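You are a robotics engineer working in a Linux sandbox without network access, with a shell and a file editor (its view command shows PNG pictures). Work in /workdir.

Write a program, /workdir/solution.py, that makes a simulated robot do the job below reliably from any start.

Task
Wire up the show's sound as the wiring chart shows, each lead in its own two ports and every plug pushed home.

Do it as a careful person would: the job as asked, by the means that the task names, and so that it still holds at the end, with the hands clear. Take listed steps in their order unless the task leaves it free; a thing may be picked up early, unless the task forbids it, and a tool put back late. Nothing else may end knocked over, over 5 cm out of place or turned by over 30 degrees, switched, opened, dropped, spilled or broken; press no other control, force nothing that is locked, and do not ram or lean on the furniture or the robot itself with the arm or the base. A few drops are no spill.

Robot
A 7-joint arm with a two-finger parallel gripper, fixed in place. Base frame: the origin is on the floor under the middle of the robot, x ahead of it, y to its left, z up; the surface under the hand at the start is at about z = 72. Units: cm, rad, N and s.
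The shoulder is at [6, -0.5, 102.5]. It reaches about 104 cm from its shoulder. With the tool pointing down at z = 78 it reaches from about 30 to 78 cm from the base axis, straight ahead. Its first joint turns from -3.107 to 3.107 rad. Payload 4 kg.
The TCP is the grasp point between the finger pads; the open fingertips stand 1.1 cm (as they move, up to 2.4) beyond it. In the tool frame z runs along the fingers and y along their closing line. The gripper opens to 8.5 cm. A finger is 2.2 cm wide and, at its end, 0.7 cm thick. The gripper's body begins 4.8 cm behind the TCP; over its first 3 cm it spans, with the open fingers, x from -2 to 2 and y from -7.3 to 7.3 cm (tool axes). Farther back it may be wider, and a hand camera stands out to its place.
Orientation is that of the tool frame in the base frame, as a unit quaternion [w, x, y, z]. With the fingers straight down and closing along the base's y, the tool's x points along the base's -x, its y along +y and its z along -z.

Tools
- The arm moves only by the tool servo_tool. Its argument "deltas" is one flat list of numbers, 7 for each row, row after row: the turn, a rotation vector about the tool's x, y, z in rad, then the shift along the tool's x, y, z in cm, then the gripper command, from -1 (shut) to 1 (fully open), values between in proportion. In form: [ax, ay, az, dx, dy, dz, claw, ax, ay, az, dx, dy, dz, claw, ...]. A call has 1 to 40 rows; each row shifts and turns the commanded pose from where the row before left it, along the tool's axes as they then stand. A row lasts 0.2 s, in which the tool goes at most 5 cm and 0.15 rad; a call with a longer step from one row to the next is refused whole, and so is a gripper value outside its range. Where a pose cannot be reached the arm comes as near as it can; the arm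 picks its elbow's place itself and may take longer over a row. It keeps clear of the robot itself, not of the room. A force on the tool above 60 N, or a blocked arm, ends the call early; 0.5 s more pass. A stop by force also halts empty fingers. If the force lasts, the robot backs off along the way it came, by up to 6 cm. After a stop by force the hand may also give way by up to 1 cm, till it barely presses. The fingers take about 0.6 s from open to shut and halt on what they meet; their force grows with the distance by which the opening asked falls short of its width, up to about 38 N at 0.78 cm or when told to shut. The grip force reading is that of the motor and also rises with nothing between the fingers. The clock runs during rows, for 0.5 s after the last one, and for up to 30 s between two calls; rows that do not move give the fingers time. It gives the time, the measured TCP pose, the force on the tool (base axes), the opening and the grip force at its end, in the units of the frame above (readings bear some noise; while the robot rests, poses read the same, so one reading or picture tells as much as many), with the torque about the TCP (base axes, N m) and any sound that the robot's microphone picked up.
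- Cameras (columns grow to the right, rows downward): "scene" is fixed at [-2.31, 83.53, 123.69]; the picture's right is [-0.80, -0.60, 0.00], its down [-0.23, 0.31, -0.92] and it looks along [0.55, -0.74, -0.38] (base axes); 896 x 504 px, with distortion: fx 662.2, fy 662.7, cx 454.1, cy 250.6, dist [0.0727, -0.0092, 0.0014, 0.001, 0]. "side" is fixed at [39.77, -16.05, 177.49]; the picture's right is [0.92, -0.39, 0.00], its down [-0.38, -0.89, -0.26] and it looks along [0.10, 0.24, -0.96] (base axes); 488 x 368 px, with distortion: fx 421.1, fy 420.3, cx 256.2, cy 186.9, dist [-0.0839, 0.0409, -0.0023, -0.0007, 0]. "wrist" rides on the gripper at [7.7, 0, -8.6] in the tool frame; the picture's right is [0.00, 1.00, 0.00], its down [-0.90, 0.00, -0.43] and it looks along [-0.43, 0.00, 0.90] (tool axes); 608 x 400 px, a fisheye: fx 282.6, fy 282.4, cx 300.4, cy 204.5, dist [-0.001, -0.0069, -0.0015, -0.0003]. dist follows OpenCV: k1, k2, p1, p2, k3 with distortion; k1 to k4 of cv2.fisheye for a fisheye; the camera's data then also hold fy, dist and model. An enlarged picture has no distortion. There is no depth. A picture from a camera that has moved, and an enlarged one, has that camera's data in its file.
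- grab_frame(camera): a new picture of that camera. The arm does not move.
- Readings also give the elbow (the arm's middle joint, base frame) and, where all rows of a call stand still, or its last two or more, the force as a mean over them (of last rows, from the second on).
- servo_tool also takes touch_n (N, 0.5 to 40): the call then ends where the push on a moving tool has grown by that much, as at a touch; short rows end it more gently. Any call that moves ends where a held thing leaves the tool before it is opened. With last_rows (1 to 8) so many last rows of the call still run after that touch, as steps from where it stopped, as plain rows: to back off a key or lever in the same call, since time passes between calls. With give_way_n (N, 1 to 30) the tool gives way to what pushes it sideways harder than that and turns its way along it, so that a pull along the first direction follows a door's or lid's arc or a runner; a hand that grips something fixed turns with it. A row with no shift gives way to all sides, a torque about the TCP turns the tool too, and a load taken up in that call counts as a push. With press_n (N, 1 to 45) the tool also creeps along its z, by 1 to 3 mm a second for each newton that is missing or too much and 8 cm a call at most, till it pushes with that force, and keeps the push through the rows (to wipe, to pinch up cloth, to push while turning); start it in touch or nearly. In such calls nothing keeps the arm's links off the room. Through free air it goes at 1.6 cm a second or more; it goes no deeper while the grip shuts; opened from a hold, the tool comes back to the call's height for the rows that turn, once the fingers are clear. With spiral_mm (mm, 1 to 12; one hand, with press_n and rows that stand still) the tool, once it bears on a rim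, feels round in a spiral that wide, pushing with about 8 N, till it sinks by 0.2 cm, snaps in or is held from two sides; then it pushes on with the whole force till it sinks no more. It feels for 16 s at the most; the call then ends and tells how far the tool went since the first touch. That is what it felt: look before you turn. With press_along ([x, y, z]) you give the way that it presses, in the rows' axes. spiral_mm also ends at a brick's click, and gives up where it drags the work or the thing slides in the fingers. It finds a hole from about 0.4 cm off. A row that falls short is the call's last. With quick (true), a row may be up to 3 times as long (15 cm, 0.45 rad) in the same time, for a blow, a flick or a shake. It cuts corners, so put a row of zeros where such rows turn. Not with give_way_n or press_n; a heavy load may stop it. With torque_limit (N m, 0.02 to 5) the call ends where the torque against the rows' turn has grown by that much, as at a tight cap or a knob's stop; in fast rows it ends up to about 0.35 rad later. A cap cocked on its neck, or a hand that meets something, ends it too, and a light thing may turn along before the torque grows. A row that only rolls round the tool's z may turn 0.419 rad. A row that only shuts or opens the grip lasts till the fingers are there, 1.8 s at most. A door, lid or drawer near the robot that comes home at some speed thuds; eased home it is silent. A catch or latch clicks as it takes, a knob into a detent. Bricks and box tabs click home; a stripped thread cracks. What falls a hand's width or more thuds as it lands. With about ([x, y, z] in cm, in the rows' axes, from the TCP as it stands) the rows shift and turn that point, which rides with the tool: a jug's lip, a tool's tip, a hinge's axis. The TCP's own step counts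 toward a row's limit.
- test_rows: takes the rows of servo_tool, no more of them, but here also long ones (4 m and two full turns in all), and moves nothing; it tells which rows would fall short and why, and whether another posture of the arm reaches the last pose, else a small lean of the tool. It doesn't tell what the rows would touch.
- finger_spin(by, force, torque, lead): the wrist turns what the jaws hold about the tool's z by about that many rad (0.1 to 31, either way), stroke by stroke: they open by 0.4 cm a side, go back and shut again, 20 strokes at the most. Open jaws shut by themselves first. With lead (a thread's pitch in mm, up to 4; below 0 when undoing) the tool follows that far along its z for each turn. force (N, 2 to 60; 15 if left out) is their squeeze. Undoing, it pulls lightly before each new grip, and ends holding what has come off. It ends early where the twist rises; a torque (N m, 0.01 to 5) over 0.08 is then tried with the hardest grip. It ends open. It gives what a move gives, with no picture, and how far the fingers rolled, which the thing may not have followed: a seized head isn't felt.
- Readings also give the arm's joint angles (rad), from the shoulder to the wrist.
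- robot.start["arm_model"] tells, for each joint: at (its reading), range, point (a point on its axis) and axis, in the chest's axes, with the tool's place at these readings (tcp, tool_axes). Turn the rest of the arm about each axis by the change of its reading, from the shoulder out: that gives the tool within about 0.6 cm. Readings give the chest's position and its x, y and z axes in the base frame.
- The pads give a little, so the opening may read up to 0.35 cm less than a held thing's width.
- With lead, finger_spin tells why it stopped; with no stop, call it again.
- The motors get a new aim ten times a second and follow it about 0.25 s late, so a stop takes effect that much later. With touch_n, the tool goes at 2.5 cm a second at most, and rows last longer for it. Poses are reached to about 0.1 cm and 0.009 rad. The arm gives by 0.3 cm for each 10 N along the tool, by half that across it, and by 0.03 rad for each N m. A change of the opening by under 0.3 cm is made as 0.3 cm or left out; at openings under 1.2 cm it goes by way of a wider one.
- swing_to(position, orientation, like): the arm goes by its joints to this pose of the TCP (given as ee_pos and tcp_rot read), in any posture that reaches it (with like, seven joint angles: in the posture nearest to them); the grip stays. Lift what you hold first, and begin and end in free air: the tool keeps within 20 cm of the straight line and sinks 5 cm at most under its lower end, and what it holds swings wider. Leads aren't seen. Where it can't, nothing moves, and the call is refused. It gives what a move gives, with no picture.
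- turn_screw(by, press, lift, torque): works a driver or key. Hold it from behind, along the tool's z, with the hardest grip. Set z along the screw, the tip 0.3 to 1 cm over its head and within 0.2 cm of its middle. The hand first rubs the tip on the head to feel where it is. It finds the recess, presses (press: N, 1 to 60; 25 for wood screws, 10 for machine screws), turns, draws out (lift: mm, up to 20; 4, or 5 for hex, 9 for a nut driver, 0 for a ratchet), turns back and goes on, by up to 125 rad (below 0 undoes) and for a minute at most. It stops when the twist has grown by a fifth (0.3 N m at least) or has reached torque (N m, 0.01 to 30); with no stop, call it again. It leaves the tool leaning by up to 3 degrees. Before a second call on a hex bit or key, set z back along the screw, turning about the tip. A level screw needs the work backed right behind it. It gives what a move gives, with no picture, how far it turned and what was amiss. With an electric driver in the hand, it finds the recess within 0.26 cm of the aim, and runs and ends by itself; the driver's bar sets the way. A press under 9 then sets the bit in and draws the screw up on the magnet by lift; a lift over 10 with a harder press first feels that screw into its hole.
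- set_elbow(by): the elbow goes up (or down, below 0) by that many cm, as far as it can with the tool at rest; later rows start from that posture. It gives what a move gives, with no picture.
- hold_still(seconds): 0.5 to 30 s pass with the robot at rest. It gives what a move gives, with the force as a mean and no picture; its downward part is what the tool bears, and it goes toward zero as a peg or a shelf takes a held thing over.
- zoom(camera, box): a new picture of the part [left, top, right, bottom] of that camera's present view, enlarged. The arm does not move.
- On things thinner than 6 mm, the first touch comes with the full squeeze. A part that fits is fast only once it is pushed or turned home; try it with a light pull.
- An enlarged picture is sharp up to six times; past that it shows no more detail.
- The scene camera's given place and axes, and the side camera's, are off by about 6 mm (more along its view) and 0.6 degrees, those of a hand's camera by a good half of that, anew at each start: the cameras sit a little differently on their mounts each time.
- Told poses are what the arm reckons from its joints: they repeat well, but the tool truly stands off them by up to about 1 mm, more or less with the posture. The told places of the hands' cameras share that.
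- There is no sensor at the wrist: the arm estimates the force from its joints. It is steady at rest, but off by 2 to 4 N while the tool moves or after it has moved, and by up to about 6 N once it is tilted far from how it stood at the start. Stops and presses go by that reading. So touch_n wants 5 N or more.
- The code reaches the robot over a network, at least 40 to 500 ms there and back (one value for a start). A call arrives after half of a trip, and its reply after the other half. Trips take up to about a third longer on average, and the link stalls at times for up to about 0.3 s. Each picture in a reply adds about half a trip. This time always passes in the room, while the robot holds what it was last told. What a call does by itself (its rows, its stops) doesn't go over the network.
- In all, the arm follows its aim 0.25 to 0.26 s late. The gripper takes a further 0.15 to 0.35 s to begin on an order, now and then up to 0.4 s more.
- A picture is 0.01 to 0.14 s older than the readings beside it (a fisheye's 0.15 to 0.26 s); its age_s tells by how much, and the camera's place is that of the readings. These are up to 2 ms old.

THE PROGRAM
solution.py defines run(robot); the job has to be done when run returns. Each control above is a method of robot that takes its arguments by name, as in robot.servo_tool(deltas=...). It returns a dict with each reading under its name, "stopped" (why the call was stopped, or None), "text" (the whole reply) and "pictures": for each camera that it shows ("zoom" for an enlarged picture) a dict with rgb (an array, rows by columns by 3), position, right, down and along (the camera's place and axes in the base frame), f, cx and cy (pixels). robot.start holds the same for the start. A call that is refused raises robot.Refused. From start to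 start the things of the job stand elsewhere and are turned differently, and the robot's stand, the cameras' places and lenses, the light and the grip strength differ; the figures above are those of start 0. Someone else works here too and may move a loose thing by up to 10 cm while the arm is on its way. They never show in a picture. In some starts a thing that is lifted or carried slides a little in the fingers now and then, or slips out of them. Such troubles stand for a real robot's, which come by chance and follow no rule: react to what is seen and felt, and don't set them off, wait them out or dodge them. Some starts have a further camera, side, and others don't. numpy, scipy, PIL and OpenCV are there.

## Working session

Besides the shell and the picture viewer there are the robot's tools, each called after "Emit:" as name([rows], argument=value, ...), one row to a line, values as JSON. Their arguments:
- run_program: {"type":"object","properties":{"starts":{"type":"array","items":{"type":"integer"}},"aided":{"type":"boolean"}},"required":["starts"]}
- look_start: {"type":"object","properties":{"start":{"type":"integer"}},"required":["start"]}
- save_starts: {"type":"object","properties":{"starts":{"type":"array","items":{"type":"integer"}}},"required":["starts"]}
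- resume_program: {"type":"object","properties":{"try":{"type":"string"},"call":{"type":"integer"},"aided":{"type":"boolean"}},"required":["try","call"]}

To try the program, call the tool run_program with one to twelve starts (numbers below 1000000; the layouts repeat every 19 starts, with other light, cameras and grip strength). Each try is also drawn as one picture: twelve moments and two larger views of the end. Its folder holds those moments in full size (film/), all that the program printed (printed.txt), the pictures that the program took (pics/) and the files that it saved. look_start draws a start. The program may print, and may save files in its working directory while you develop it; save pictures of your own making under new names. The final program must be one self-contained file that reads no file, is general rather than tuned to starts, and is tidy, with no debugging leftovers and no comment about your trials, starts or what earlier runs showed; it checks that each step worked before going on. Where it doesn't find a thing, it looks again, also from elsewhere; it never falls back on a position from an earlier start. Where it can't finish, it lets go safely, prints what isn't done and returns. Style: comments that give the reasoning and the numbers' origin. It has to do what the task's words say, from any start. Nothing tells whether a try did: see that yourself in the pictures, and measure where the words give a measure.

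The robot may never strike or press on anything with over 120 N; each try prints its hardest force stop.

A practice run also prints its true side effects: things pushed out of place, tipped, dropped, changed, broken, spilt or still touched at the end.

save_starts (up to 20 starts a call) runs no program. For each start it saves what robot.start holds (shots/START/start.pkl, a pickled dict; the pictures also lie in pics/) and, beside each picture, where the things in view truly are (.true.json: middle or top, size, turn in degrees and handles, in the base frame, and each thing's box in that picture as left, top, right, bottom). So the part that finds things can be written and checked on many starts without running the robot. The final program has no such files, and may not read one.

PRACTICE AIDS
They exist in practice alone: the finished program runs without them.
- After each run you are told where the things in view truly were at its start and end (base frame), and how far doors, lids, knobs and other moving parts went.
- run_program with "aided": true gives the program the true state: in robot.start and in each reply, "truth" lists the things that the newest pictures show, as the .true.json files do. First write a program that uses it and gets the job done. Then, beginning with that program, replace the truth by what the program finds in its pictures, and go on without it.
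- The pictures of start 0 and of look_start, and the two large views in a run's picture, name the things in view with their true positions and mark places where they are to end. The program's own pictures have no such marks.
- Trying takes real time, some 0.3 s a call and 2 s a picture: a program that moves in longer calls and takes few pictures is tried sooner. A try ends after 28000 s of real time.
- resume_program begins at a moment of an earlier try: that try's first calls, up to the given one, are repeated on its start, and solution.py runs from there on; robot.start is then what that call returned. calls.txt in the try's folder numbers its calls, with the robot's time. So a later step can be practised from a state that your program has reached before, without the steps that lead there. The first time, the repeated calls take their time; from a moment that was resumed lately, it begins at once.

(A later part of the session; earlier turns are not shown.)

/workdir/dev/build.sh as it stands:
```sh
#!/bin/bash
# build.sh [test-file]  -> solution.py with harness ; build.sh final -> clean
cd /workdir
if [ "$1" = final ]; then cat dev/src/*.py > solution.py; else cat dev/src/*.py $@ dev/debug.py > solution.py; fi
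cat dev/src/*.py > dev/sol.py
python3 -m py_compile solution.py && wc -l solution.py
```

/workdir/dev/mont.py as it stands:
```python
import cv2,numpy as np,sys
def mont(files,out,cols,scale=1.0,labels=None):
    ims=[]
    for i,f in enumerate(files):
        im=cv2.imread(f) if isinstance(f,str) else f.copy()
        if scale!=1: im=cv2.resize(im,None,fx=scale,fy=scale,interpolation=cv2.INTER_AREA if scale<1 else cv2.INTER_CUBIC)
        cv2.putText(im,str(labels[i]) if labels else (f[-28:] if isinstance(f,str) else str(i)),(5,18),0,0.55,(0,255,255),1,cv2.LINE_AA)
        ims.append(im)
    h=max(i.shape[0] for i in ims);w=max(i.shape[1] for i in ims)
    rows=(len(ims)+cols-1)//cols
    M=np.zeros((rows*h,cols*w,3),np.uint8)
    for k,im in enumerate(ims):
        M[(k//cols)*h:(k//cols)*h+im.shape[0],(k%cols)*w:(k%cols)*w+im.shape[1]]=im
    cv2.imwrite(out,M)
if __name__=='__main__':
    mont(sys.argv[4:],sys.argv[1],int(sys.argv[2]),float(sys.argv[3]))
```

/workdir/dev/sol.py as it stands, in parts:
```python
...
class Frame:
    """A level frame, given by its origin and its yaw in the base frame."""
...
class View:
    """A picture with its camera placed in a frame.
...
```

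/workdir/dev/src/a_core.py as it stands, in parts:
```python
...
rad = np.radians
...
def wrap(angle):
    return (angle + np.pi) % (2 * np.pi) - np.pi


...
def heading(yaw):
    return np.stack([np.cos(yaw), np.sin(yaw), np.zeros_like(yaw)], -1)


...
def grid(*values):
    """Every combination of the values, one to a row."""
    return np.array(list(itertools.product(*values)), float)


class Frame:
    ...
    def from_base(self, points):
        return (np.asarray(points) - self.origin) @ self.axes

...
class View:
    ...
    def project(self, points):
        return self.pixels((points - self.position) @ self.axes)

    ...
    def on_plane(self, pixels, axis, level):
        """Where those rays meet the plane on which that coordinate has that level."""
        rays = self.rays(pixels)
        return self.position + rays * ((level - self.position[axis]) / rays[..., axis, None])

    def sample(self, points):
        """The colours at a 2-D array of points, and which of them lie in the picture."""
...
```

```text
  #19 servo t=35/66 [-20.87 -20.85  23.97] [-90.8  -0.3   0.2] F[ 1. -0. -0.] o=8.53 q=[ 0.1  0.  -0.2  2.1 -0.   1.1 -1.9]  
  #20 zoom
frame [53.45453312 29.59890215 72.        ] -0.030949925251103922 mount [ 0.2   0.29 -0.01] [ 0.07 -0.21  0.47]
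ports [ 35.96  27.94  19.93  11.74   7.34   2.93  -3.08  -7.48 -11.84 -20.29 -25.1  -35.71] [-0.         35.96283035  4.02004562]
counts [3 3 4 7 5 4 4 4 6 3 3 3] miss [0.03  0.051 0.089]
  #21 servo t=38/70 [-12.63  -5.39  36.9 ] [-76.   -0.1  30. ] F[ 1. -0. -0.] o=8.53 q=[ 0.3 -0.1 -0.5  1.8  0.3  0.9 -2.2]  
  #22 zoom
  #23 servo t=42/76 [-19.71 -21.67  24.31] [-1.7 10.   0. ] F[ 1. -1.  1.] o=8.53 q=[ 0.4 -0.1  0.   2.2  0.1  0.9 -0.4]  
  #24 zoom
  #25 servo t=45/79 [-19.78   0.41  24.19] [-2.9  9.9 -0.2] F[ 1. -2. -1.] o=8.53 q=[ 0.7  0.2 -0.2  1.8  0.2  1.  -1.2]  
  #26 zoom
  #27 servo t=47/84 [-19.78  22.36  24.19] [-2.4 10.  -0.2] F[-0. -3.  0.] o=8.53 q=[ 1.1  0.7 -0.2  1.1  0.3  1.3 -1.3]  
  #28 zoom

start 9: the program ran to its end; ended at 53 s after 28 calls; force stops 0; side effects: none; picture: runs/012_start9/film.png
truly, at the start (base frame, cm): red lead middle [53.9, 41.6, 72.3]; red plug middle [48.5, 27.4, 72.6], turned 114.0 degrees; red plug middle [52.2, 26.5, 72.6], turned 145.0 degrees; blue lead middle [45.8, 46.2, 72.3]; blue plug middle [39.8, 32.4, 72.6], turned 155.0 degrees; blue plug middle [43.4, 31.3, 72.6], turned 117.0 degrees; yellow lead middle [60.8, 41.2, 72.3]; yellow plug middle [56.8, 27.4, 72.6], turned -20.0 degrees; yellow plug middle [60.2, 25.9, 72.6], turned 145.0 degrees; white lead middle [38.1, 0.8, 72.3]; white plug middle [38.5, 16.7, 72.7], turned 1.0 degrees; white plug middle [42.2, 16.2, 72.7], turned -2.0 degrees; green lead middle [59.4, 0.2, 72.5]; green plug middle [57.8, 16.2, 72.7], turned -176.0 degrees; green plug middle [62.4, 15.7, 72.7], turned 177.0 degrees; orange lead middle [56.7, -3.0, 72.4]
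truly, at the end (base frame, cm): red lead middle [53.9, 41.6, 72.3]; red plug middle [48.5, 27.4, 72.6], turned 114.0 degrees; red plug middle [52.2, 26.5, 72.6], turned 145.0 degrees; blue lead middle [45.8, 46.2, 72.3]; blue plug middle [39.8, 32.4, 72.6], turned 155.0 degrees; blue plug middle [43.4, 31.3, 72.6], turned 117.0 degrees; yellow lead middle [60.8, 41.2, 72.3]; yellow plug middle [56.8, 27.4, 72.6], turned -20.0 degrees; yellow plug middle [60.2, 25.9, 72.6], turned 145.0 degrees; white lead middle [38.1, 0.8, 72.3]; white plug middle [38.5, 16.7, 72.7], turned 1.0 degrees; white plug middle [42.2, 16.2, 72.7], turned -2.0 degrees; green lead middle [59.4, 0.2, 72.5]; green plug middle [57.8, 16.2, 72.7], turned -176.0 degrees; green plug middle [62.4, 15.7, 72.7], turned 177.0 degrees; orange lead middle [56.7, -3.0, 72.4]
  #1 servo t=4/6 [-26.36  -5.59  25.82] [86.2  9.9 -0.2] F[-0.  1.  1.] o=8.51 q=[-1.   0.4 -1.5  1.9  0.3  1.1  1. ]  
  #2 zoom
  #3 servo t=9/13 [-11.18  17.61  21.26] [153.4 -20.1   0.2] F[0. 0. 0.] o=8.51 q=[ 0.4  0.9 -1.   1.2  1.1  1.5  1.3]  
  #4 zoom
  #5 servo t=11/20 [-11.7   -5.77  21.28] [148.4 -19.8  -0.3] F[-1.  1.  0.] o=8.51 q=[-0.2  0.7 -1.1  1.7  1.   1.2  1.3]  
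  #6 zoom
  #7 servo t=15/27 [-16.68 -29.34  24.38] [101.4  -0.  -15. ] F[-0. -1.  0.] o=8.51 q=[-1.3  0.6 -1.4  1.9  0.6  1.   1.4]  
  #8 zoom
  #9 servo t=21/38 [-16.96 -22.49  15.66] [-33.9  35.2   0. ] F[-0.  1. -1.] o=8.51 q=[ 1.   0.4  1.   2.4  1.   0.1 -1.8]  
  #10 zoom
  #11 servo t=24/45 [-20.97   0.13  15.61] [-1.6 35.3 -0.3] F[ 1. -1. -1.] o=8.51 q=[ 1.6  0.4  0.9  2.4  1.   0.1 -1.7]  
  #12 zoom
  #13 servo t=27/52 [-21.    22.47  15.79] [18.6 34.9 -0.1] F[ 0. -1. -1.] o=8.51 q=[ 1.3  0.5  0.3  1.9  0.8  0.3 -1.4]  
  #14 zoom
  #15 servo t=31/60 [-18.66  25.03  16.06] [-41.3  35.2  14.8] F[-0.  1. -0.] o=8.51 q=[ 1.5  0.8  0.5  1.4  0.3  1.  -2.1]  
  #16 zoom
  #17 servo t=35/66 [-17.94   1.55  24.41] [-91.6   0.1  15. ] F[-2.  0. -1.] o=8.51 q=[ 1.1  0.3  0.6  1.8 -0.   0.9 -2.1]  
  #18 zoom
  #19 servo t=38/71 [-14.57 -15.25  24.02] [-108.4   -0.2    0.1] F[ 0. -0. -1.] o=8.51 q=[ 0.6  0.4  0.7  1.6 -0.3  1.2 -1.7]  
  #20 zoom
frame [63.61886333 19.47017568 72.        ] -0.05208488340448509 mount [-0.3  -0.43 -0.01] [ 0.05 -0.13  0.38]
ports [ 36.01  28.01  20.01  11.82   7.4    2.98  -3.01  -7.41 -11.82 -20.33 -25.13 -35.72] [ 0.         36.01164139  3.94313481]
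counts [3 3 3 7 5 4 5 5 7 4 3 3] miss [0.051 0.078 0.098]
  #21 servo t=42/77 [-15.26   0.61  35.82] [-79.5  10.1  30.2] F[-0. -0. -1.] o=8.51 q=[ 1.2  0.1  0.5  1.8  0.4  1.  -2.3]  
  #22 zoom
  #23 servo t=47/85 [-19.64 -21.62  24.28] [-2.7 10.   0.2] F[0. 1. 0.] o=8.51 q=[ 0.5  0.1  0.6  2.  -0.1  0.9  0.1]  
  #24 zoom
  #25 servo t=50/90 [-19.55   0.6   24.32] [-5.5 10.1  0.1] F[ 0. -0. -0.] o=8.51 q=[ 0.9  0.3  0.5  1.8 -0.   1.  -0.6]  
  #26 zoom
  #27 servo t=52/94 [-19.67  22.19  24.3 ] [-1.6 10.1 -0.3] F[-0. -1.  0.] o=8.51 q=[ 1.1  0.6  0.4  1.3 -0.1  1.2 -0.8]  
  #28 zoom

start 10: the program ran to its end; ended at 50 s after 28 calls; force stops 0; side effects: none; picture: runs/012_start10/film.png
truly, at the start (base frame, cm): red lead middle [64.2, -23.5, 72.3]; red plug middle [49.5, -27.2, 72.6], turned -59.0 degrees; red plug middle [50.9, -30.7, 72.6], turned 98.0 degrees; blue lead middle [56.5, -26.2, 72.6]; blue plug middle [41.9, -23.0, 72.6], turned 84.0 degrees; blue plug middle [41.7, -26.8, 72.6], turned -73.0 degrees; yellow lead middle [47.3, -35.5, 72.3]; yellow plug middle [32.3, -37.4, 72.6], turned -66.0 degrees; yellow plug middle [33.3, -41.1, 72.6], turned 67.0 degrees; white lead middle [13.3, -18.2, 72.3]; white plug middle [29.2, -19.6, 72.7], turned -99.0 degrees; white plug middle [28.4, -23.3, 72.7], turned -98.0 degrees; green lead middle [6.9, -39.1, 72.3]; green plug middle [22.5, -36.1, 72.7], turned 74.0 degrees; green plug middle [22.8, -39.9, 72.7], turned -77.0 degrees; orange lead middle [18.7, -31.7, 72.3]
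truly, at the end (base frame, cm): red lead middle [64.2, -23.5, 72.3]; red plug middle [49.5, -27.2, 72.6], turned -59.0 degrees; red plug middle [50.9, -30.7, 72.6], turned 98.0 degrees; blue lead middle [56.5, -26.2, 72.6]; blue plug middle [41.9, -23.0, 72.6], turned 84.0 degrees; blue plug middle [41.7, -26.8, 72.6], turned -73.0 degrees; yellow lead middle [47.3, -35.5, 72.3]; yellow plug middle [32.3, -37.4, 72.6], turned -66.0 degrees; yellow plug middle [33.3, -41.1, 72.6], turned 67.0 degrees; white lead middle [13.3, -18.2, 72.3]; white plug middle [29.2, -19.6, 72.7], turned -99.0 degrees; white plug middle [28.4, -23.3, 72.7], turned -98.0 degrees; green lead middle [6.9, -39.1, 72.3]; green plug middle [22.5, -36.1, 72.7], turned 74.0 degrees; green plug middle [22.8, -39.9, 72.7], turned -77.0 degrees; orange lead middle [18.7, -31.7, 72.3]
  #1 servo t=8/11 [-20.97  -6.36  27.37] [-252.1   -0.1  -15.3] F[ 0. -0. -0.] o=8.51 q=[-0.9 -0.1 -0.3  2.1  0.2  0.9  0.8]  
  #2 zoom
  #3 servo t=10/17 [-10.13  20.96  21.16] [171.8 -20.1   0.4] F[ 0. -1. -2.] o=8.51 q=[-0.6  0.7 -0.5  1.2  0.7  1.3  1.5]  
  #4 zoom
  #5 servo t=13/26 [-10.92  -4.15  21.23] [157.4 -20.2  -0.1] F[ 0.  0. -1.] o=8.51 q=[-1.   0.3 -0.4  1.9  0.6  1.   1.4]  
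  #6 zoom
  #7 servo t=15/30 [-11.46 -27.76  21.24] [151.1 -19.8   0. ] F[ 1. -0. -3.] o=8.51 q=[-1.4 -0.  -0.1  2.3  0.4  0.7  2.1]  
  #8 zoom
  #9 servo t=23/43 [-20.85 -22.51  21.66] [301.2  35.1  -0.2] F[-0. -1. -2.] o=8.51 q=[-2.6 -0.9 -1.3  2.3 -0.3  1.  -1.1]  
  #10 zoom
  #11 servo t=25/48 [-20.89   0.01  15.62] [ 7.2 34.9 -0.2] F[ 1. -1. -3.] o=8.51 q=[-2.4 -0.6 -1.8  2.3 -0.4  0.3 -0.6]  
  #12 zoom
  #13 servo t=29/55 [-16.86  22.54  15.63] [51.6 34.8 -0.2] F[ 0. -1. -2.] o=8.51 q=[-3.1 -0.6 -2.4  2.  -1.3  0.3  1. ]  
  #14 zoom
  #15 servo t=32/60 [-18.68  25.03  16.09] [-38.3  35.4  15.1] F[ 1.  0. -2.] o=8.51 q=[-2.8 -1.4 -1.4  1.2 -0.9  1.5 -1.5]  
  #16 zoom
  #17 servo t=36/67 [-20.78   0.01  15.7 ] [-22.5  35.1  -0.1] F[ 1.  1. -1.] o=8.51 q=[-2.5 -1.2 -1.4  2.1 -0.8  1.  -0.7]  
  #18 zoom
  #19 servo t=39/75 [-19.07 -15.09  24.01] [-104.1   -0.2   -0. ] F[ 1.  1. -1.] o=8.51 q=[-3.1 -0.7 -1.2  2.  -0.7  1.4 -1.3]  
  #20 zoom
frame [ 34.50254692 -43.42847345  72.        ] -89.90404529404971 mount [ 0.09  0.04 -0.02] [-0.08  0.04  0.17]
ports [ 35.99  28.01  20.03  11.86   7.46   3.05  -2.97  -7.38 -11.8  -20.33 -25.16 -35.81] [ 0.         35.99428722  4.02278339]
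counts [3 3 5 7 4 4 4 4 7 3 3 3] miss [0.04  0.129 0.167]
  #21 servo t=42/78 [-14.82   1.59  36.52] [-88.2   0.   29.9] F[ 1. -1. -2.] o=8.51 q=[-2.6 -0.9 -1.   1.7 -0.8  1.4 -1.5]  
  #22 zoom
  #23 servo t=45/84 [-19.45 -21.92  23.94] [-1.7 10.1 -0.1] F[ 1. -1. -1.] o=8.51 q=[-2.3 -0.3 -0.8  2.2 -0.2  0.9  0.1]  
  #24 zoom
  #25 servo t=47/87 [-19.46  -0.12  23.88] [-0.4 10.1 -0.6] F[-0. -0. -2.] o=8.51 q=[-2.7 -0.5 -1.7  1.9 -0.4  1.1 -0.4]  
  #26 zoom
  #27 servo t=50/92 [-19.42  21.86  23.94] [ 0.1  9.9 -0.2] F[ 1. -0. -1.] o=8.51 q=[-3.  -0.8 -1.9  1.2 -0.7  1.4 -0.7]  
  #28 zoom

start 11: the program ran to its end; ended at 45 s after 27 calls; force stops 0; side effects: none; picture: runs/012_start11/film.png
truly, at the start (base frame, cm): red lead middle [21.7, 38.8, 72.4]; red plug middle [32.4, 28.1, 72.6], turned -157.0 degrees; red plug middle [35.3, 32.1, 72.6], turned -115.0 degrees; blue lead middle [32.2, 35.7, 72.3]; blue plug middle [38.6, 22.7, 72.6], turned -142.0 degrees; blue plug middle [42.5, 23.9, 72.6], turned 56.0 degrees; yellow lead middle [28.8, 49.2, 72.3]; yellow plug middle [36.8, 36.9, 72.6], turned 33.0 degrees; yellow plug middle [40.0, 38.8, 72.6], turned -150.0 degrees; white lead middle [50.5, 4.3, 72.4]; white plug middle [37.1, 12.9, 72.7], turned -128.0 degrees; white plug middle [39.5, 15.7, 72.7], turned -135.0 degrees; green lead middle [70.4, 8.7, 72.3]; green plug middle [57.4, 16.8, 72.7], turned -125.0 degrees; green plug middle [59.1, 20.2, 72.7], turned 67.0 degrees; orange lead middle [61.7, -2.3, 72.3]
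truly, at the end (base frame, cm): red lead middle [21.7, 38.8, 72.4]; red plug middle [32.4, 28.1, 72.6], turned -157.0 degrees; red plug middle [35.3, 32.1, 72.6], turned -115.0 degrees; blue lead middle [32.2, 35.7, 72.3]; blue plug middle [38.6, 22.7, 72.6], turned -142.0 degrees; blue plug middle [42.5, 23.9, 72.6], turned 56.0 degrees; yellow lead middle [28.8, 49.2, 72.3]; yellow plug middle [36.8, 36.9, 72.6], turned 33.0 degrees; yellow plug middle [40.0, 38.8, 72.6], turned -150.0 degrees; white lead middle [50.5, 4.3, 72.4]; white plug middle [37.1, 12.9, 72.7], turned -128.0 degrees; white plug middle [39.5, 15.7, 72.7], turned -135.0 degrees; green lead middle [70.4, 8.7, 72.3]; green plug middle [57.4, 16.8, 72.7], turned -125.0 degrees; green plug middle [59.1, 20.2, 72.7], turned 67.0 degrees; orange lead middle [61.7, -2.3, 72.3]
  #1 servo t=4/6 [-26.47  -5.67  25.8 ] [85.3 10.1  0.1] F[-1.  1.  1.] o=8.53 q=[ 0.6 -0.   0.3  2.1 -0.2  1.2  1.8]  
  #2 zoom
  #3 servo t=7/12 [-11.26  17.09  21.56] [140.6 -20.1 -15.1] F[-1.  1.  0.] o=8.53 q=[ 1.   0.1 -0.   2.2  0.3  0.5  1.9]  
  #4 zoom
  #5 servo t=10/18 [-15.28  -7.44  23.98] [102.1  -0.2  -0.3] F[-0.  0. -2.] o=8.53 q=[ 0.5  0.3  0.2  1.7 -0.1  1.1  2.3]  
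  #6 zoom
  #7 servo t=12/21 [-18.7  -25.43  22.  ] [59.3 20.1  0.2] F[-1.  1. -1.] o=8.53 q=[-0.   0.7  0.3  1.3 -0.5  1.5  2.3]  
  #8 zoom
  #9 servo t=15/26 [-21.06 -22.53  15.57] [-15.5  35.2   0.2] F[-0.  0.  0.] o=8.53 q=[-0.1  0.4  0.4  2.2 -1.4  0.6  2.1]  
  #10 zoom
  #11 servo t=18/30 [-16.9   -0.09  15.58] [27.  35.3 -0. ] F[-2.  2. -0.] o=8.53 q=[ 0.1  0.3  0.2  2.3 -1.2  0.7  2.3]  
  #12 zoom
  #13 servo t=20/34 [-16.99   5.53  15.54] [14.5 34.9  0. ] F[-0. -0.  0.] o=8.53 q=[ 0.   0.2 -0.3  2.5 -1.7  0.3  2.4]  out of reach, approached as far as the arm can: row 2 (row 2: joint 4 at its end (1 is at the shoulder); short by 0.8 cm and 0.035 rad)
  #14 servo t=26/42 [-18.88  24.45  24.38] [-84.9   0.2  15. ] F[ 1. -0. -1.] o=8.53 q=[ 1.7  0.   0.4  2.1  0.1  0.8 -2. ]  
  #15 zoom
  #16 servo t=29/50 [-11.56   5.87  21.65] [-138.1  -19.9   15.2] F[-0.  1.  0.] o=8.53 q=[ 1.2  0.1  0.8  2.2 -0.5  0.5 -1.7]  
  #17 zoom
  #18 servo t=32/53 [-10.42 -19.66  21.41] [-165.7  -20.2    0.1] F[-0.  2. -0.] o=8.53 q=[ 0.5  0.6  0.8  1.6 -0.8  1.1 -1.5]  
  #19 zoom
frame [52.29739455 30.49807226 72.        ] 45.24614106393858 mount [-0.15  0.44  0.09] [ 0.18  0.1  -0.09]
ports [ 35.96  27.95  19.97  11.79   7.39   2.97  -3.08  -7.49 -11.89 -20.41 -25.23 -35.88] [-0.         35.96046386  3.99459695]
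counts [2 2 3 6 4 4 5 6 7 4 3 3] miss [0.093 0.187 0.353]
  #20 servo t=36/63 [-12.44  11.69  36.46] [-106.2    0.1   30.2] F[1. 2. 0.] o=8.53 q=[ 1.5 -0.1  0.5  1.9  0.4  0.9 -2.3]  
  #21 zoom
  #22 servo t=40/71 [-19.66 -22.34  23.8 ] [ 5.4 10.1  0.1] F[0. 1. 0.] o=8.53 q=[ 2.3 -1.   1.4  1.6  1.   1.5  0.1]  
  #23 zoom
  #24 servo t=42/78 [-19.58   0.19  23.73] [-0.5 10.2 -0.3] F[ 0. -0. -1.] o=8.53 q=[ 2.4 -0.7  1.3  2.   0.8  1.2 -0.6]  
  #25 zoom
  #26 servo t=44/82 [-19.44  22.1   23.78] [ 0.1 10.4 -0. ] F[-1.  1.  0.] o=8.53 q=[ 3.  -0.4  1.5  2.   0.7  1.1 -1. ]  
  #27 zoom
```

```bash
cd /workdir; ls -l --time-style=full-iso solution.py runs/012_start*/log.pkl runs/012_start*/film.png | awk '{print $7,$9}'; cat > /tmp/a.py <<'E'
import sys,time,pickle;sys.path.insert(0,'dev')
from sol import *
for i in range(12):
    L=pickle.load(open(f'runs/012_start{i}/log.pkl','rb'))
    print(i,[ (round(r['pictures']['zoom'].get('age_s',-1),2)) for n,k,r in L['log'] if n=='zoom'][:4], [l for l in open(f'runs/012_start{i}/calls.txt')][2:5])
print(L['log'][1][2]['text'],L['log'][1][2].keys(),{k:v for k,v in L['log'][1][2]['pictures']['zoom'].items() if k!='rgb'})
E
python3 /tmp/a.py
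```

```text
00:00:00.000000000 runs/012_start0/film.png
09:50:08.772474555 runs/012_start0/log.pkl
00:00:00.000000000 runs/012_start1/film.png
09:49:38.064473432 runs/012_start1/log.pkl
00:00:00.000000000 runs/012_start10/film.png
09:50:37.408475601 runs/012_start10/log.pkl
00:00:00.000000000 runs/012_start11/film.png
09:49:27.004473028 runs/012_start11/log.pkl
00:00:00.000000000 runs/012_start2/film.png
09:49:30.792473166 runs/012_start2/log.pkl
00:00:00.000000000 runs/012_start3/film.png
09:50:31.760475395 runs/012_start3/log.pkl
00:00:00.000000000 runs/012_start4/film.png
09:50:09.436474579 runs/012_start4/log.pkl
00:00:00.000000000 runs/012_start5/film.png
09:49:34.824473314 runs/012_start5/log.pkl
00:00:00.000000000 runs/012_start6/film.png
09:50:17.876474887 runs/012_start6/log.pkl
00:00:00.000000000 runs/012_start7/film.png
09:50:02.624474330 runs/012_start7/log.pkl
00:00:00.000000000 runs/012_start8/film.png
09:50:28.332475270 runs/012_start8/log.pkl
00:00:00.000000000 runs/012_start9/film.png
09:50:44.924475876 runs/012_start9/log.pkl
09:46:54.823177703 solution.py
0 [0.18, 0.16, 0.16, 0.16] ['3 9.1 s servo_tool\n', '4 9.4 s zoom\n', '5 12.8 s servo_tool\n']
1 [0.19, 0.17, 0.19, 0.2] ['3 8.0 s servo_tool\n', '4 8.5 s zoom\n', '5 11.0 s servo_tool\n']
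2 [0.19, 0.19, 0.19, 0.19] ['3 11.6 s servo_tool\n', '4 11.8 s zoom\n', '5 14.3 s servo_tool\n']
3 [0.18, 0.19, 0.17, 0.19] ['3 9.8 s servo_tool\n', '4 9.9 s zoom\n', '5 12.3 s servo_tool\n']
4 [0.19, 0.21, 0.19, 0.19] ['3 10.4 s servo_tool\n', '4 10.7 s zoom\n', '5 13.4 s servo_tool\n']
5 [0.24, 0.25, 0.25, 0.24] ['3 16.3 s servo_tool\n', '4 16.3 s zoom\n', '5 18.9 s servo_tool\n']
6 [0.24, 0.25, 0.23, 0.24] ['3 10.9 s servo_tool\n', '4 11.3 s zoom\n', '5 14.1 s servo_tool\n']
7 [0.23, 0.22, 0.24, 0.24] ['3 11.2 s servo_tool\n', '4 11.3 s zoom\n', '5 14.2 s servo_tool\n']
8 [0.19, 0.21, 0.18, 0.18] ['3 7.2 s servo_tool\n', '4 7.3 s zoom\n', '5 9.9 s servo_tool\n']
9 [0.21, 0.22, 0.21, 0.23] ['3 8.6 s servo_tool\n', '4 8.9 s zoom\n', '5 11.2 s servo_tool\n']
10 [0.22, 0.2, 0.21, 0.2] ['3 10.3 s servo_tool\n', '4 10.4 s zoom\n', '5 13.3 s servo_tool\n']
11 [0.23, 0.25, 0.23, 0.25] ['3 7.2 s servo_tool\n', '4 7.3 s zoom\n', '5 10.2 s servo_tool\n']
1.71 times; it has an f, cx and cy of its own dict_keys(['stopped', 'text', '1.71 times; it has an f, cx and cy of its own', 'pictures']) {'position': array([ 27.3 ,  17.41, 109.98]), 'right': array([ 0.9034,  0.4287, -0.0035]), 'down': array([ 0.4142, -0.8706,  0.2656]), 'along': array([ 0.1108, -0.2414, -0.9641]), 'f': 483.8, 'cx': -117.0, 'cy': 536.8, 'age_s': 0.23}
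```

```bash
cd /workdir; cat > dev/lg.py <<'E'
import sys,time,pickle;sys.path.insert(0,'/workdir/dev')
from sol import *
from mont import mont
np.set_printoptions(suppress=True,linewidth=200)
def load(run):
    L=pickle.load(open(run+'/log.pkl','rb'));L['F']=Frame(*L['frame']);return L
def view(L,n):
    "picture of call number n (1-based)"
    return View(L['log'][n-1][2]['pictures']['zoom'],L['F'],L['mount'])
def after(L,kind):
    return [(view(L,n+1),k) for kd,n,k in L['notes'] if kd==kind]
def bgr(a):return np.ascontiguousarray(np.clip(a,0,255).astype(np.uint8)[...,::-1])
E
cat > /tmp/a.py <<'E'
import sys;sys.path.insert(0,'dev')
from lg import *
ims=[]
for i in (0,1,3,4):
    L=load(f'runs/012_start{i}');ims+=[bgr(v.rgb) for v,_ in after(L,'chart')+after(L,'table')]
mont(ims,'dev/m1.png',4,0.8)
E
python3 /tmp/a.py
```

```text
(no output)
```

View /workdir/dev/m1.png

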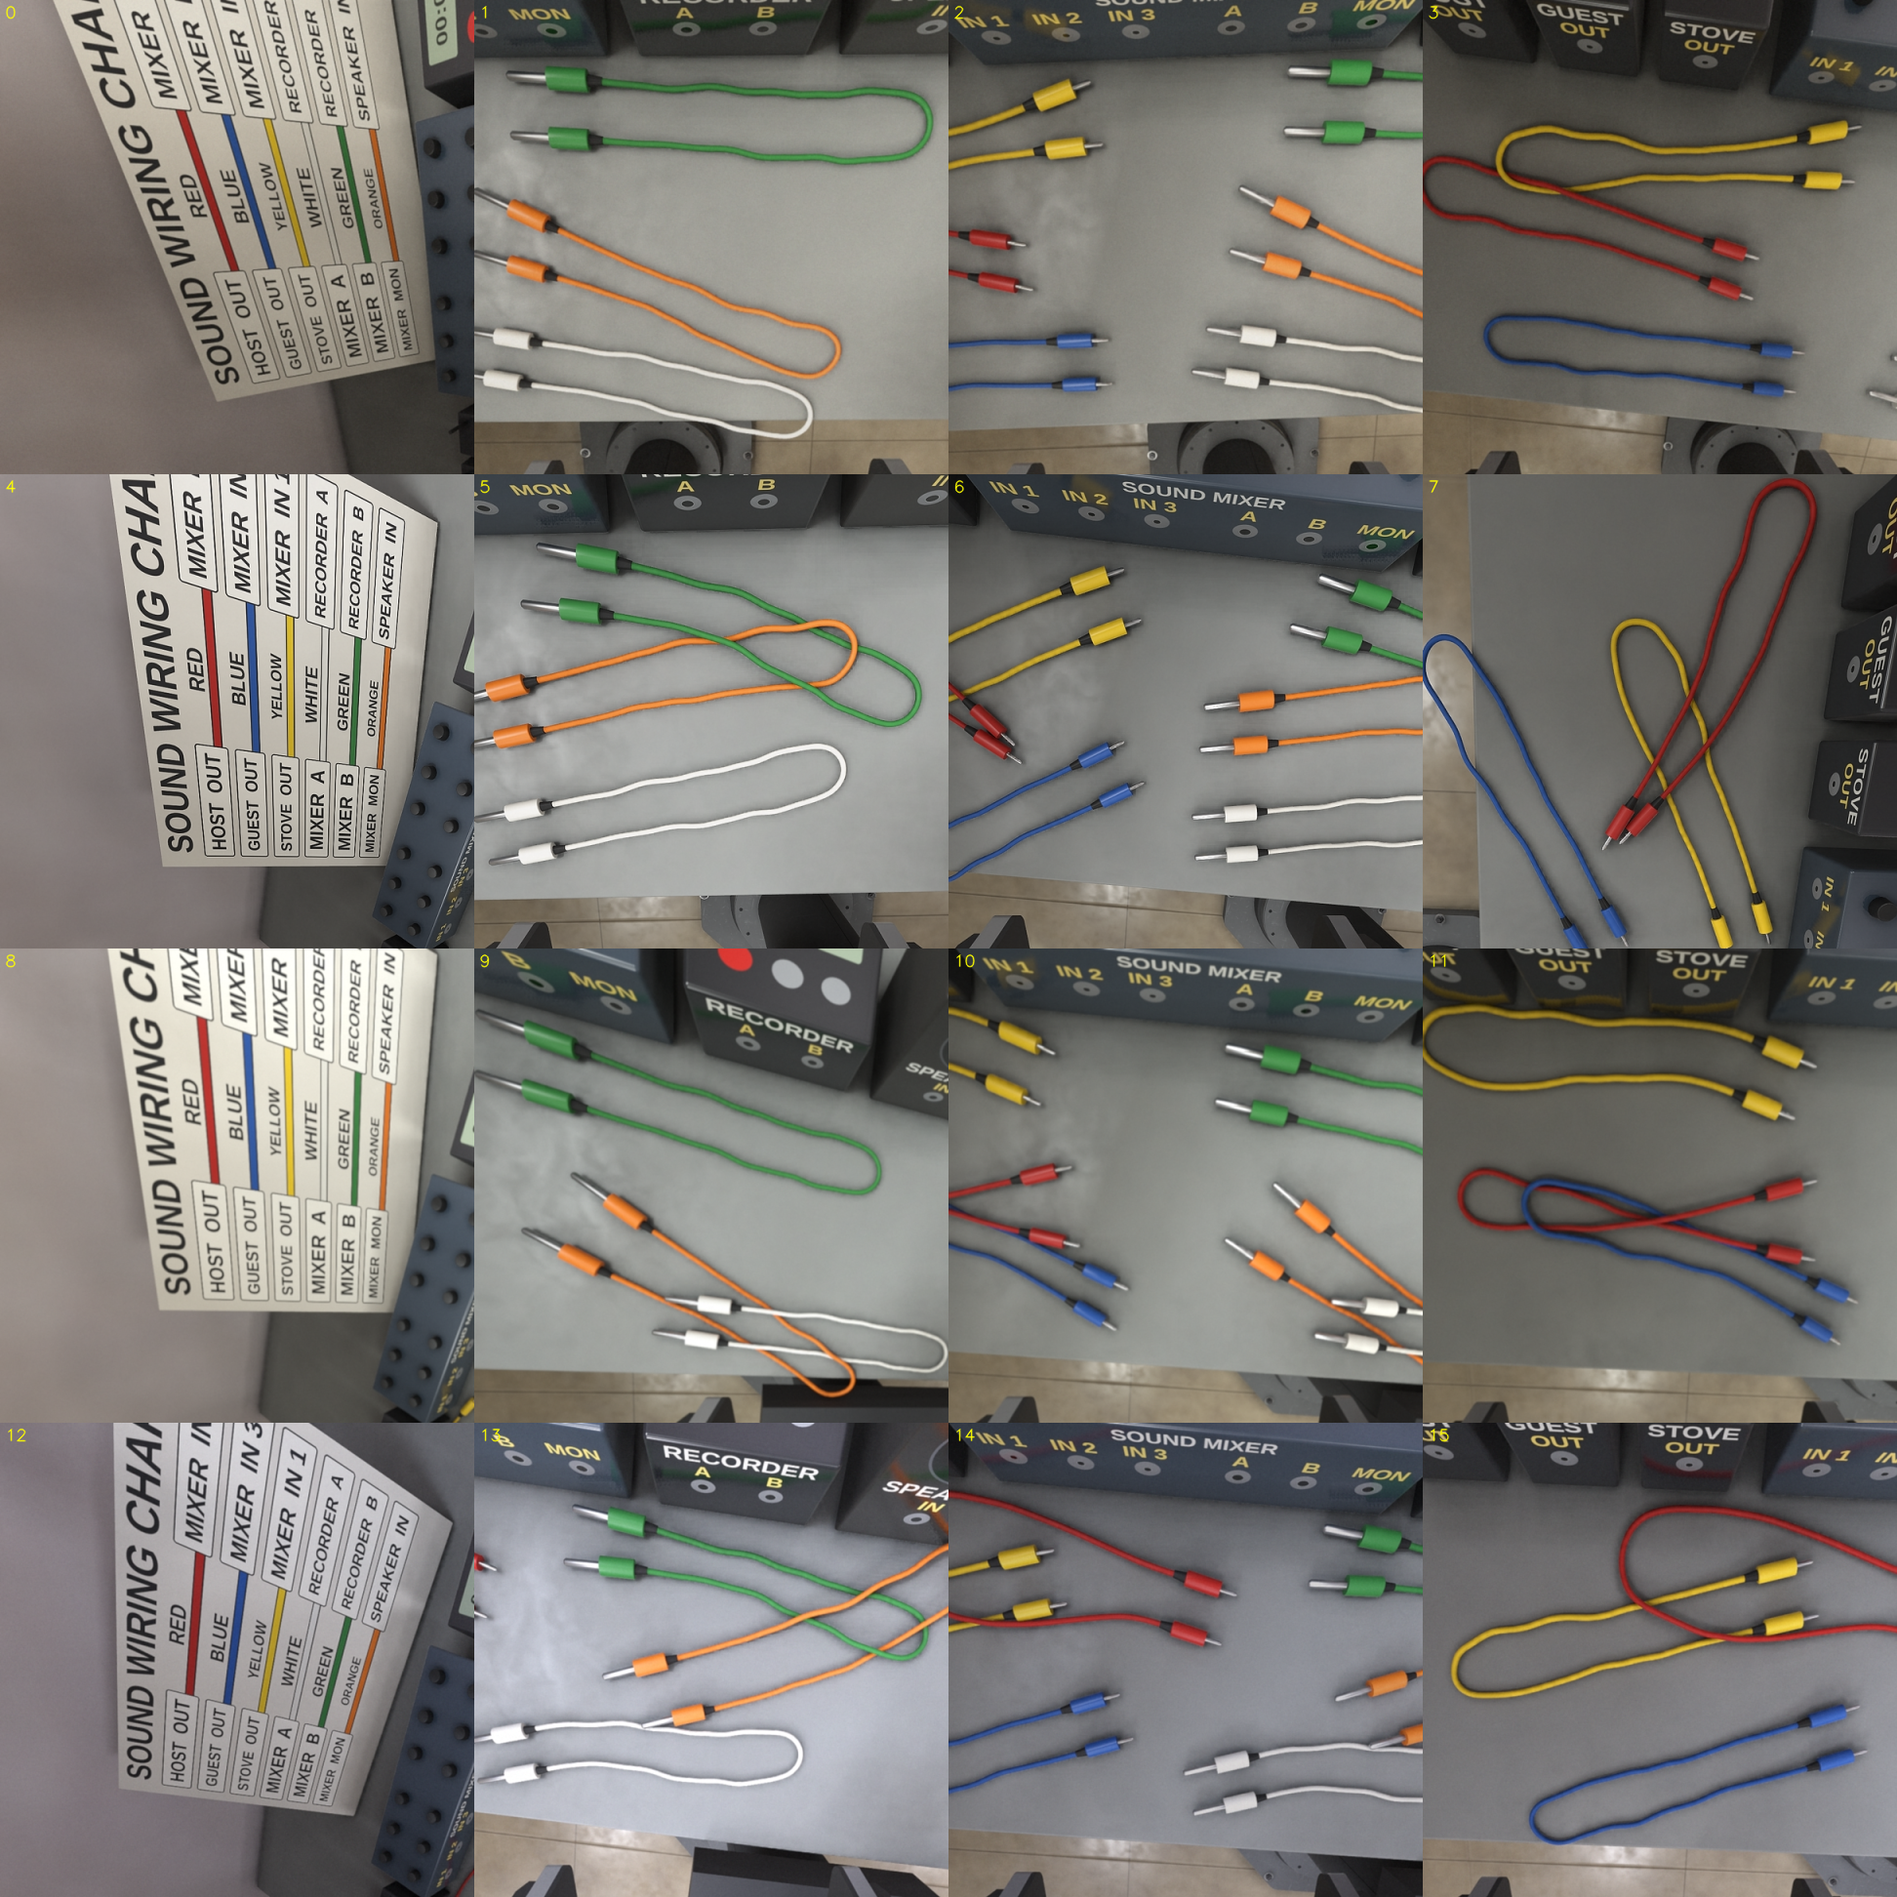

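```bash
cd /workdir/dev/src && cat > d_leads.py <<'E'

# -------------------------------------------------------------------- finding the leads

# Hues in degrees, once the table is made grey; white has none.
HUES = {"red": 0, "orange": 25, "yellow": 49, "green": 125, "blue": 218}
COLOURS = [*HUES, "white"]

# The two sizes of plug, measured in enlarged pictures: the barrel's radius, and the pin's
# radius and length.  Behind each barrel a black sleeve leads to the cord.
MINI, JACK = (0.6, 0.175, 1.4), (0.7, 0.32, 3.0)
BARREL, SLEEVE, CORD_R = 2.8, 1.0, 0.225
CORD_LENGTH = 50.0
STRIP = 27.0        # depth of the table before the boxes


class Plug:
    """A plug on the table: the middle of its barrel and the heading of its pin."""

    def __init__(self, colour, size, middle, yaw, score):
        self.colour, self.size, self.middle, self.yaw, self.score = colour, size, middle, yaw, score

    def at(self, ahead):
        return self.middle + np.multiply.outer(ahead, heading(self.yaw))


def colour_layers(rgb, table):
    """For each colour of lead but white, how much each pixel looks like it, from 0 to 1."""
    hue, saturation, value = cv2.split(cv2.cvtColor((rgb + 4) / (table + 4), cv2.COLOR_RGB2HSV))
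    nearest = np.abs(wrap(rad(hue[..., None] - list(HUES.values())))).argmin(-1)
    vivid = np.clip((saturation - 0.25) / 0.2, 0, 1) * (value > 0.25)
    return {colour: vivid * (nearest == i) for i, colour in enumerate(HUES)}


class TopView:
    """The table as seen from straight above, made from one picture, and what lies on it."""

    CELL = 0.07
    LEVEL = 0.6     # the height of the plugs' axes: there the picture is true to place

    def __init__(self, view, low, high, plugged):
        self.view = view
        self.low = np.maximum(low, (-STRIP - 6, -60))
        x, y = np.meshgrid(np.arange(self.low[0], min(high[0], 0.0), self.CELL),
                           np.arange(self.low[1], high[1], self.CELL), indexing="ij")
        self.points = np.dstack([x, y, np.full_like(x, self.LEVEL)])
        rgb, self.seen = view.sample(self.points)
        self.rgb = rgb = cv2.GaussianBlur(rgb, (0, 0), 0.7)
        self.table = np.median(rgb[self.seen & (x > -STRIP)], axis=0)
        self.layers = colour_layers(rgb, self.table)
        coloured = sum(self.layers.values())

        # White and black are told against the table near by, which has glare and shadows.
        grey = rgb.mean(2)
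        coarse = cv2.resize(grey, None, fx=0.25, fy=0.25, interpolation=cv2.INTER_AREA)
        ground = cv2.resize(cv2.medianBlur(coarse.astype(np.uint8), 17), grey.shape[::-1]) + 1.0
        pale = (rgb / self.table).min(2) * self.table.mean() / ground
        full = np.clip(250 / ground, 1.08, 1.3) - 1      # glare leaves less room above it
        self.layers["white"] = np.clip((pale - 1) / full * 2 - 0.8, 0, 1) * (coloured < 0.3)
        self.dark = np.clip((0.7 - (rgb / self.table).max(2) * self.table.mean() / ground) / 0.2, 0, 1)

        # Plugs that are in their ports hang in front of the table in this picture.
        for port in plugged:
            outline = view.on_plane(view.project(port + grid((0, -4.2), (-0.9, 0.9), (-0.7, 0.7))), 2, self.LEVEL)
            hidden = np.zeros(grey.shape, np.uint8)
            cv2.fillConvexPoly(hidden, cv2.convexHull(self.cells(outline)[:, ::-1].astype(np.int32)), 1)
            self.seen &= hidden == 0
        for layer in (*self.layers.values(), self.dark):
            layer *= self.seen
        self.filled = np.minimum(sum(self.layers.values()), 1)
        self.plugs = [plug for colour in COLOURS for plug in self.find_plugs(colour)]

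    def cells(self, points):
        return (points[..., :2] - self.low) / self.CELL

    def read(self, layer, points, order=1):
        return ndimage.map_coordinates(layer.astype(np.float32, copy=False),
                                       np.moveaxis(self.cells(points), -1, 0), order=order)

    def find_plugs(self, colour):
        """Plugs of one colour: a barrel of that colour with the black sleeve at one end."""
        own = self.layers[colour]
        # Another lead may lie over a plug, so its colour counts neither for nor against.
        other = self.filled - own - (self.layers["white"] if colour != "white" else 0)
        barrel = 2 * own - 1 + other
        sleeve = 2 * self.dark - 1 + other
        depth = cv2.distanceTransform((own > 0.5).astype(np.uint8), cv2.DIST_L2, 3) * self.CELL
        starts = self.points[::3, ::3][depth[::3, ::3] > 0.33]

        def score(places, r):
            def mean(layer, ahead, aside, order=1):
                spots = (places[:, :2] @ [1, 1j])[:, None] + np.exp(1j * places[:, 2:]) * (grid(ahead, aside) @ [1, 1j])
                return self.read(layer, np.stack([spots.real, spots.imag], -1), order).mean(1)

            along = np.linspace(-1.25, 1.25, 7)
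            return (mean(barrel, along, (0.13 - r, -0.25, 0, 0.25, r - 0.13))
                    - 0.5 * mean(own, along[1:-1], (-r - 0.12, r + 0.12))
                    - 0.3 * mean(own, (-1.6, 1.6), (-0.42, 0.42))
                    + 0.5 * mean(sleeve, (-1.75, -1.95, -2.15), (-0.14, 0, 0.14))) / 1.5

        plugs = []
        places = np.array([(x, y, yaw) for x, y, _ in starts for yaw in rad(np.arange(0, 360, 12))]).reshape(-1, 3)
        scores = score(places, MINI[0])
        while len(scores) and scores.max() > 0.25:
            best = places[scores.argmax()]
            for reach in (0.16, 0.08, 0.04):
                near = best + grid(*[(-1, -0.5, 0, 0.5, 1)] * 3) * [reach, reach, reach * 0.8]
                fits = score(near, MINI[0]) + score(near, JACK[0])
                best = near[fits > fits.max() - 0.005].mean(0)
            fits = [score(best[None], size[0])[0] for size in (MINI, JACK)]
            size = (MINI, JACK)[int(np.argmax(fits))]
            plug = Plug(colour, size, np.r_[best[:2], size[0]], best[2], max(fits))
            if plug.score > 0.42:
                plugs.append(plug)
            gap = np.linalg.norm(places[:, None, :2] - plug.at(np.linspace(-1.2, 1.2, 7))[:, :2], axis=2)
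            scores[gap.min(1) < 0.8] = 0
        return plugs

E
cd /workdir; cat > dev/t0.py <<'E'
def run(robot): pass
E
dev/build.sh dev/t0.py; cat >> dev/lg.py <<'E'
BGR={'red':(0,0,255),'orange':(0,140,255),'yellow':(0,255,255),'green':(0,200,0),'blue':(255,80,0),'white':(255,255,255)}
def draw_top(t,masks=False):
    im=bgr(t.rgb)
    if masks:
        im=np.full_like(im,90).astype(float)
        for c,l in t.layers.items():im+=l[...,None]*(np.array(BGR[c])-90)
        im*=1-t.dark[...,None];im[~t.seen]=(60,0,60);im=np.clip(im,0,255).astype(np.uint8)
    im=np.ascontiguousarray(im[::-1,::-1]);H,W=im.shape[:2]
    t.px=px=lambda p:(int(round(W-1-t.cells(p)[1])),int(round(H-1-t.cells(p)[0])))
    for p in t.plugs:
        l=np.cross([0,0,1],heading(p.yaw))*p.size[0]
        cv2.polylines(im,[np.array([px(p.at(a)+b*l) for a,b in((1.4,1),(1.4,-1),(-1.4,-1),(-1.4,1))])],True,(255,0,255),1)
        cv2.line(im,px(p.at(1.4)),px(p.at(1.4+p.size[2])),(255,0,255));cv2.putText(im,'%s%.2f'%(p.colour[0],p.score),px(p.middle+[.9,1.5,0]),0,.4,(255,255,0))
    return im
E
cat > /tmp/a.py <<'E'
import sys;sys.path.insert(0,'dev')
from lg import *
import json
ims=[]
for i in range(12):
    L=load(f'runs/012_start{i}');T=json.load(open(f'shots/{i}/pics/000_scene.true.json'))['things']
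    tr=[(t['name'].split()[0],L['F'].from_base(t['centre'])) for t in T if 'plug' in t['name']]
    out=[]
    for v,k in after(L,'table'):
        t0=time.time();t=TopView(v,(-40,k['y']-19),(0,k['y']+19),[]);dt=time.time()-t0
        if k['y']!=0 and i in(0,1,3,4,6,7):ims.append(draw_top(t,True))
        for p in t.plugs:
            c=p.at((p.size[2]-1)/2);d=min([(np.linalg.norm((q-c)[:2]),(q-c)[:2]) for n,q in tr if n==p.colour],key=lambda a:a[0],default=None)
            out.append('%s%s%.0f%s'%(p.colour[0],'J' if p.size==JACK else 'm',p.score*100,'' if d is None else '/%.2f'%d[0]))
        out.append('|')
    print(i,'%.1fs'%dt,' '.join(out))
mont(ims,'dev/m1.png',4,0.9)
E
python3 /tmp/a.py
```

```text
702 solution.py
0 0.2s oJ86 oJ86 gJ90/0.17 gJ91/0.15 wm100/0.60 wJ80/0.40 | rm94/0.14 rm93/0.15 oJ90 oJ93 yJ97/0.71 yJ92/0.68 gJ99/0.03 gJ96/0.09 bm97/0.16 bm96/0.22 wJ100/0.23 wJ100/0.27 | rm99/0.16 rm100/0.17 yJ95/0.84 yJ91/0.84 bm99/0.18 bJ97/0.90 |
1 0.2s oJ88 oJ82 gJ89/0.24 gJ91/0.25 wm100/0.43 wm100/0.35 | rm83/0.21 rm81/0.21 oJ98 oJ92 yJ100/0.61 yJ99/0.59 gJ98/0.10 gJ94/0.06 bm100/0.21 bm99/0.20 wJ99/0.22 wJ100/0.32 wm71/13.68 | rm86/0.21 rm80/0.24 yJ95/0.61 yJ94/0.65 bm100/0.19 bm80/0.28 |
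2 0.2s oJ98 oJ91 wJ100/0.11 wJ99/0.14 wm42/10.49 | rm100/0.05 rm100/0.14 oJ78 oJ88 ym90/0.12 ym90/0.06 gJ99/0.13 gJ65/0.14 bm96/0.04 bm96/0.04 wJ100/0.29 wJ100/0.32 | rm100/0.12 rm100/0.17 yJ100/0.97 yJ100/0.94 bJ99/0.87 bm97/0.12 |
3 0.2s oJ88 oJ80 om69 gJ64/0.19 wJ100/0.14 wJ100/0.23 | rm99/0.09 rm96/0.14 oJ94 oJ82 ym89/0.20 yJ89/0.56 gJ97/0.09 gJ90/0.11 bm94/0.07 bm91/0.07 wJ67/0.19 wJ44/0.10 | rm100/0.10 rJ99/0.65 yJ100/0.68 yJ94/0.64 bm98/0.10 bm99/0.08 |
4 0.2s oJ98 oJ87 gJ83/0.09 gJ66/0.24 wm99/0.42 wm99/0.45 | rm94/0.12 rm97/0.11 oJ63 ym95/0.14 yJ93/0.65 gJ97/0.17 gJ85/0.22 bm100/0.13 bm100/0.17 wJ100/0.10 wJ100/0.07 wJ46/13.64 | yJ98/0.76 yJ97/0.81 bm99/0.08 bm96/0.12 |
5 0.3s oJ84 oJ84 gJ86/0.11 gJ84/0.16 wm70/0.64 | rm88/0.27 rm90/0.35 oJ79 oJ77 yJ98/0.72 yJ90/0.74 gJ98/0.14 gJ92/0.19 bm94/0.11 bm91/0.14 wJ100/0.13 wJ100/0.22 | rJ99/0.82 rJ97/0.89 yJ71/0.90 bm97/0.12 bJ86/0.77 wm45/23.68 |
6 0.2s oJ85 om64 gJ90/0.26 gJ95/0.28 wm101/0.58 wJ100/0.24 wJ58/20.99 | rm100/0.19 rJ98/0.61 oJ96 oJ97 yJ93/0.54 yJ96/0.55 gJ93/0.17 gJ94/0.28 bm97/0.29 bm98/0.24 wJ47/0.15 | yJ97/0.64 yJ97/0.64 bm99/0.21 bm100/0.18 |
7 0.2s oJ83 oJ83 gJ96/0.24 gJ85/0.31 wJ99/0.39 wJ99/0.37 wm47/6.28 | rm99/0.13 rm97/0.12 oJ84 oJ95 yJ94/0.68 yJ95/0.69 gm90/0.92 gJ66/0.17 wJ100/0.26 wJ100/0.30 | rm98/0.11 rm98/0.17 yJ98/0.71 yJ95/0.74 bm99/0.15 bm99/0.18 |
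8 0.4s oJ83 oJ88 gJ92/0.11 gJ90/0.18 wm47/25.56 | rm63/0.13 rm53/0.13 oJ95 oJ84 yJ100/0.65 yJ98/0.67 gJ61/0.02 bm89/0.32 bm57/0.07 wJ100/0.26 wJ100/0.19 | rm100/0.15 rm100/0.19 ym89/0.02 ym94/0.28 bm100/0.18 bJ99/0.62 wm49/11.00 |
9 0.4s oJ85 oJ84 wm90/0.66 wJ81/0.20 | rm100/0.15 rm100/0.12 oJ85 oJ91 ym99/0.07 yJ90/0.81 gJ99/0.18 gJ71/0.09 bm98/0.16 bm100/0.16 wJ100/0.23 wJ100/0.16 | rm100/0.20 rm100/0.17 yJ99/0.86 yJ96/0.84 bm100/0.20 bm100/0.21 wm50/14.24 |
10 0.3s gJ85/0.05 gJ80/0.07 wm82/0.64 wm76/0.66 wJ45/34.05 | rm95/0.56 rm78/0.48 oJ98 oJ82 yJ100/0.50 yJ97/0.54 gJ97/0.20 gJ96/0.19 bm94/0.28 bm95/0.34 wJ100/0.18 wJ100/0.15 | rm99/0.05 rm87/0.09 bm100/0.04 bm98/0.06 |
11 0.2s oJ85 om82 gJ94/0.18 gJ83/0.17 | rm98/0.13 rm95/0.14 om77 oJ75 yJ90/0.62 ym60/0.22 gJ93/0.04 gJ80/0.07 bm98/0.18 bm96/0.14 wJ100/0.16 wJ100/0.20 | rm98/0.12 rm99/0.12 yJ100/0.88 yJ94/0.94 bm100/0.10 |
```

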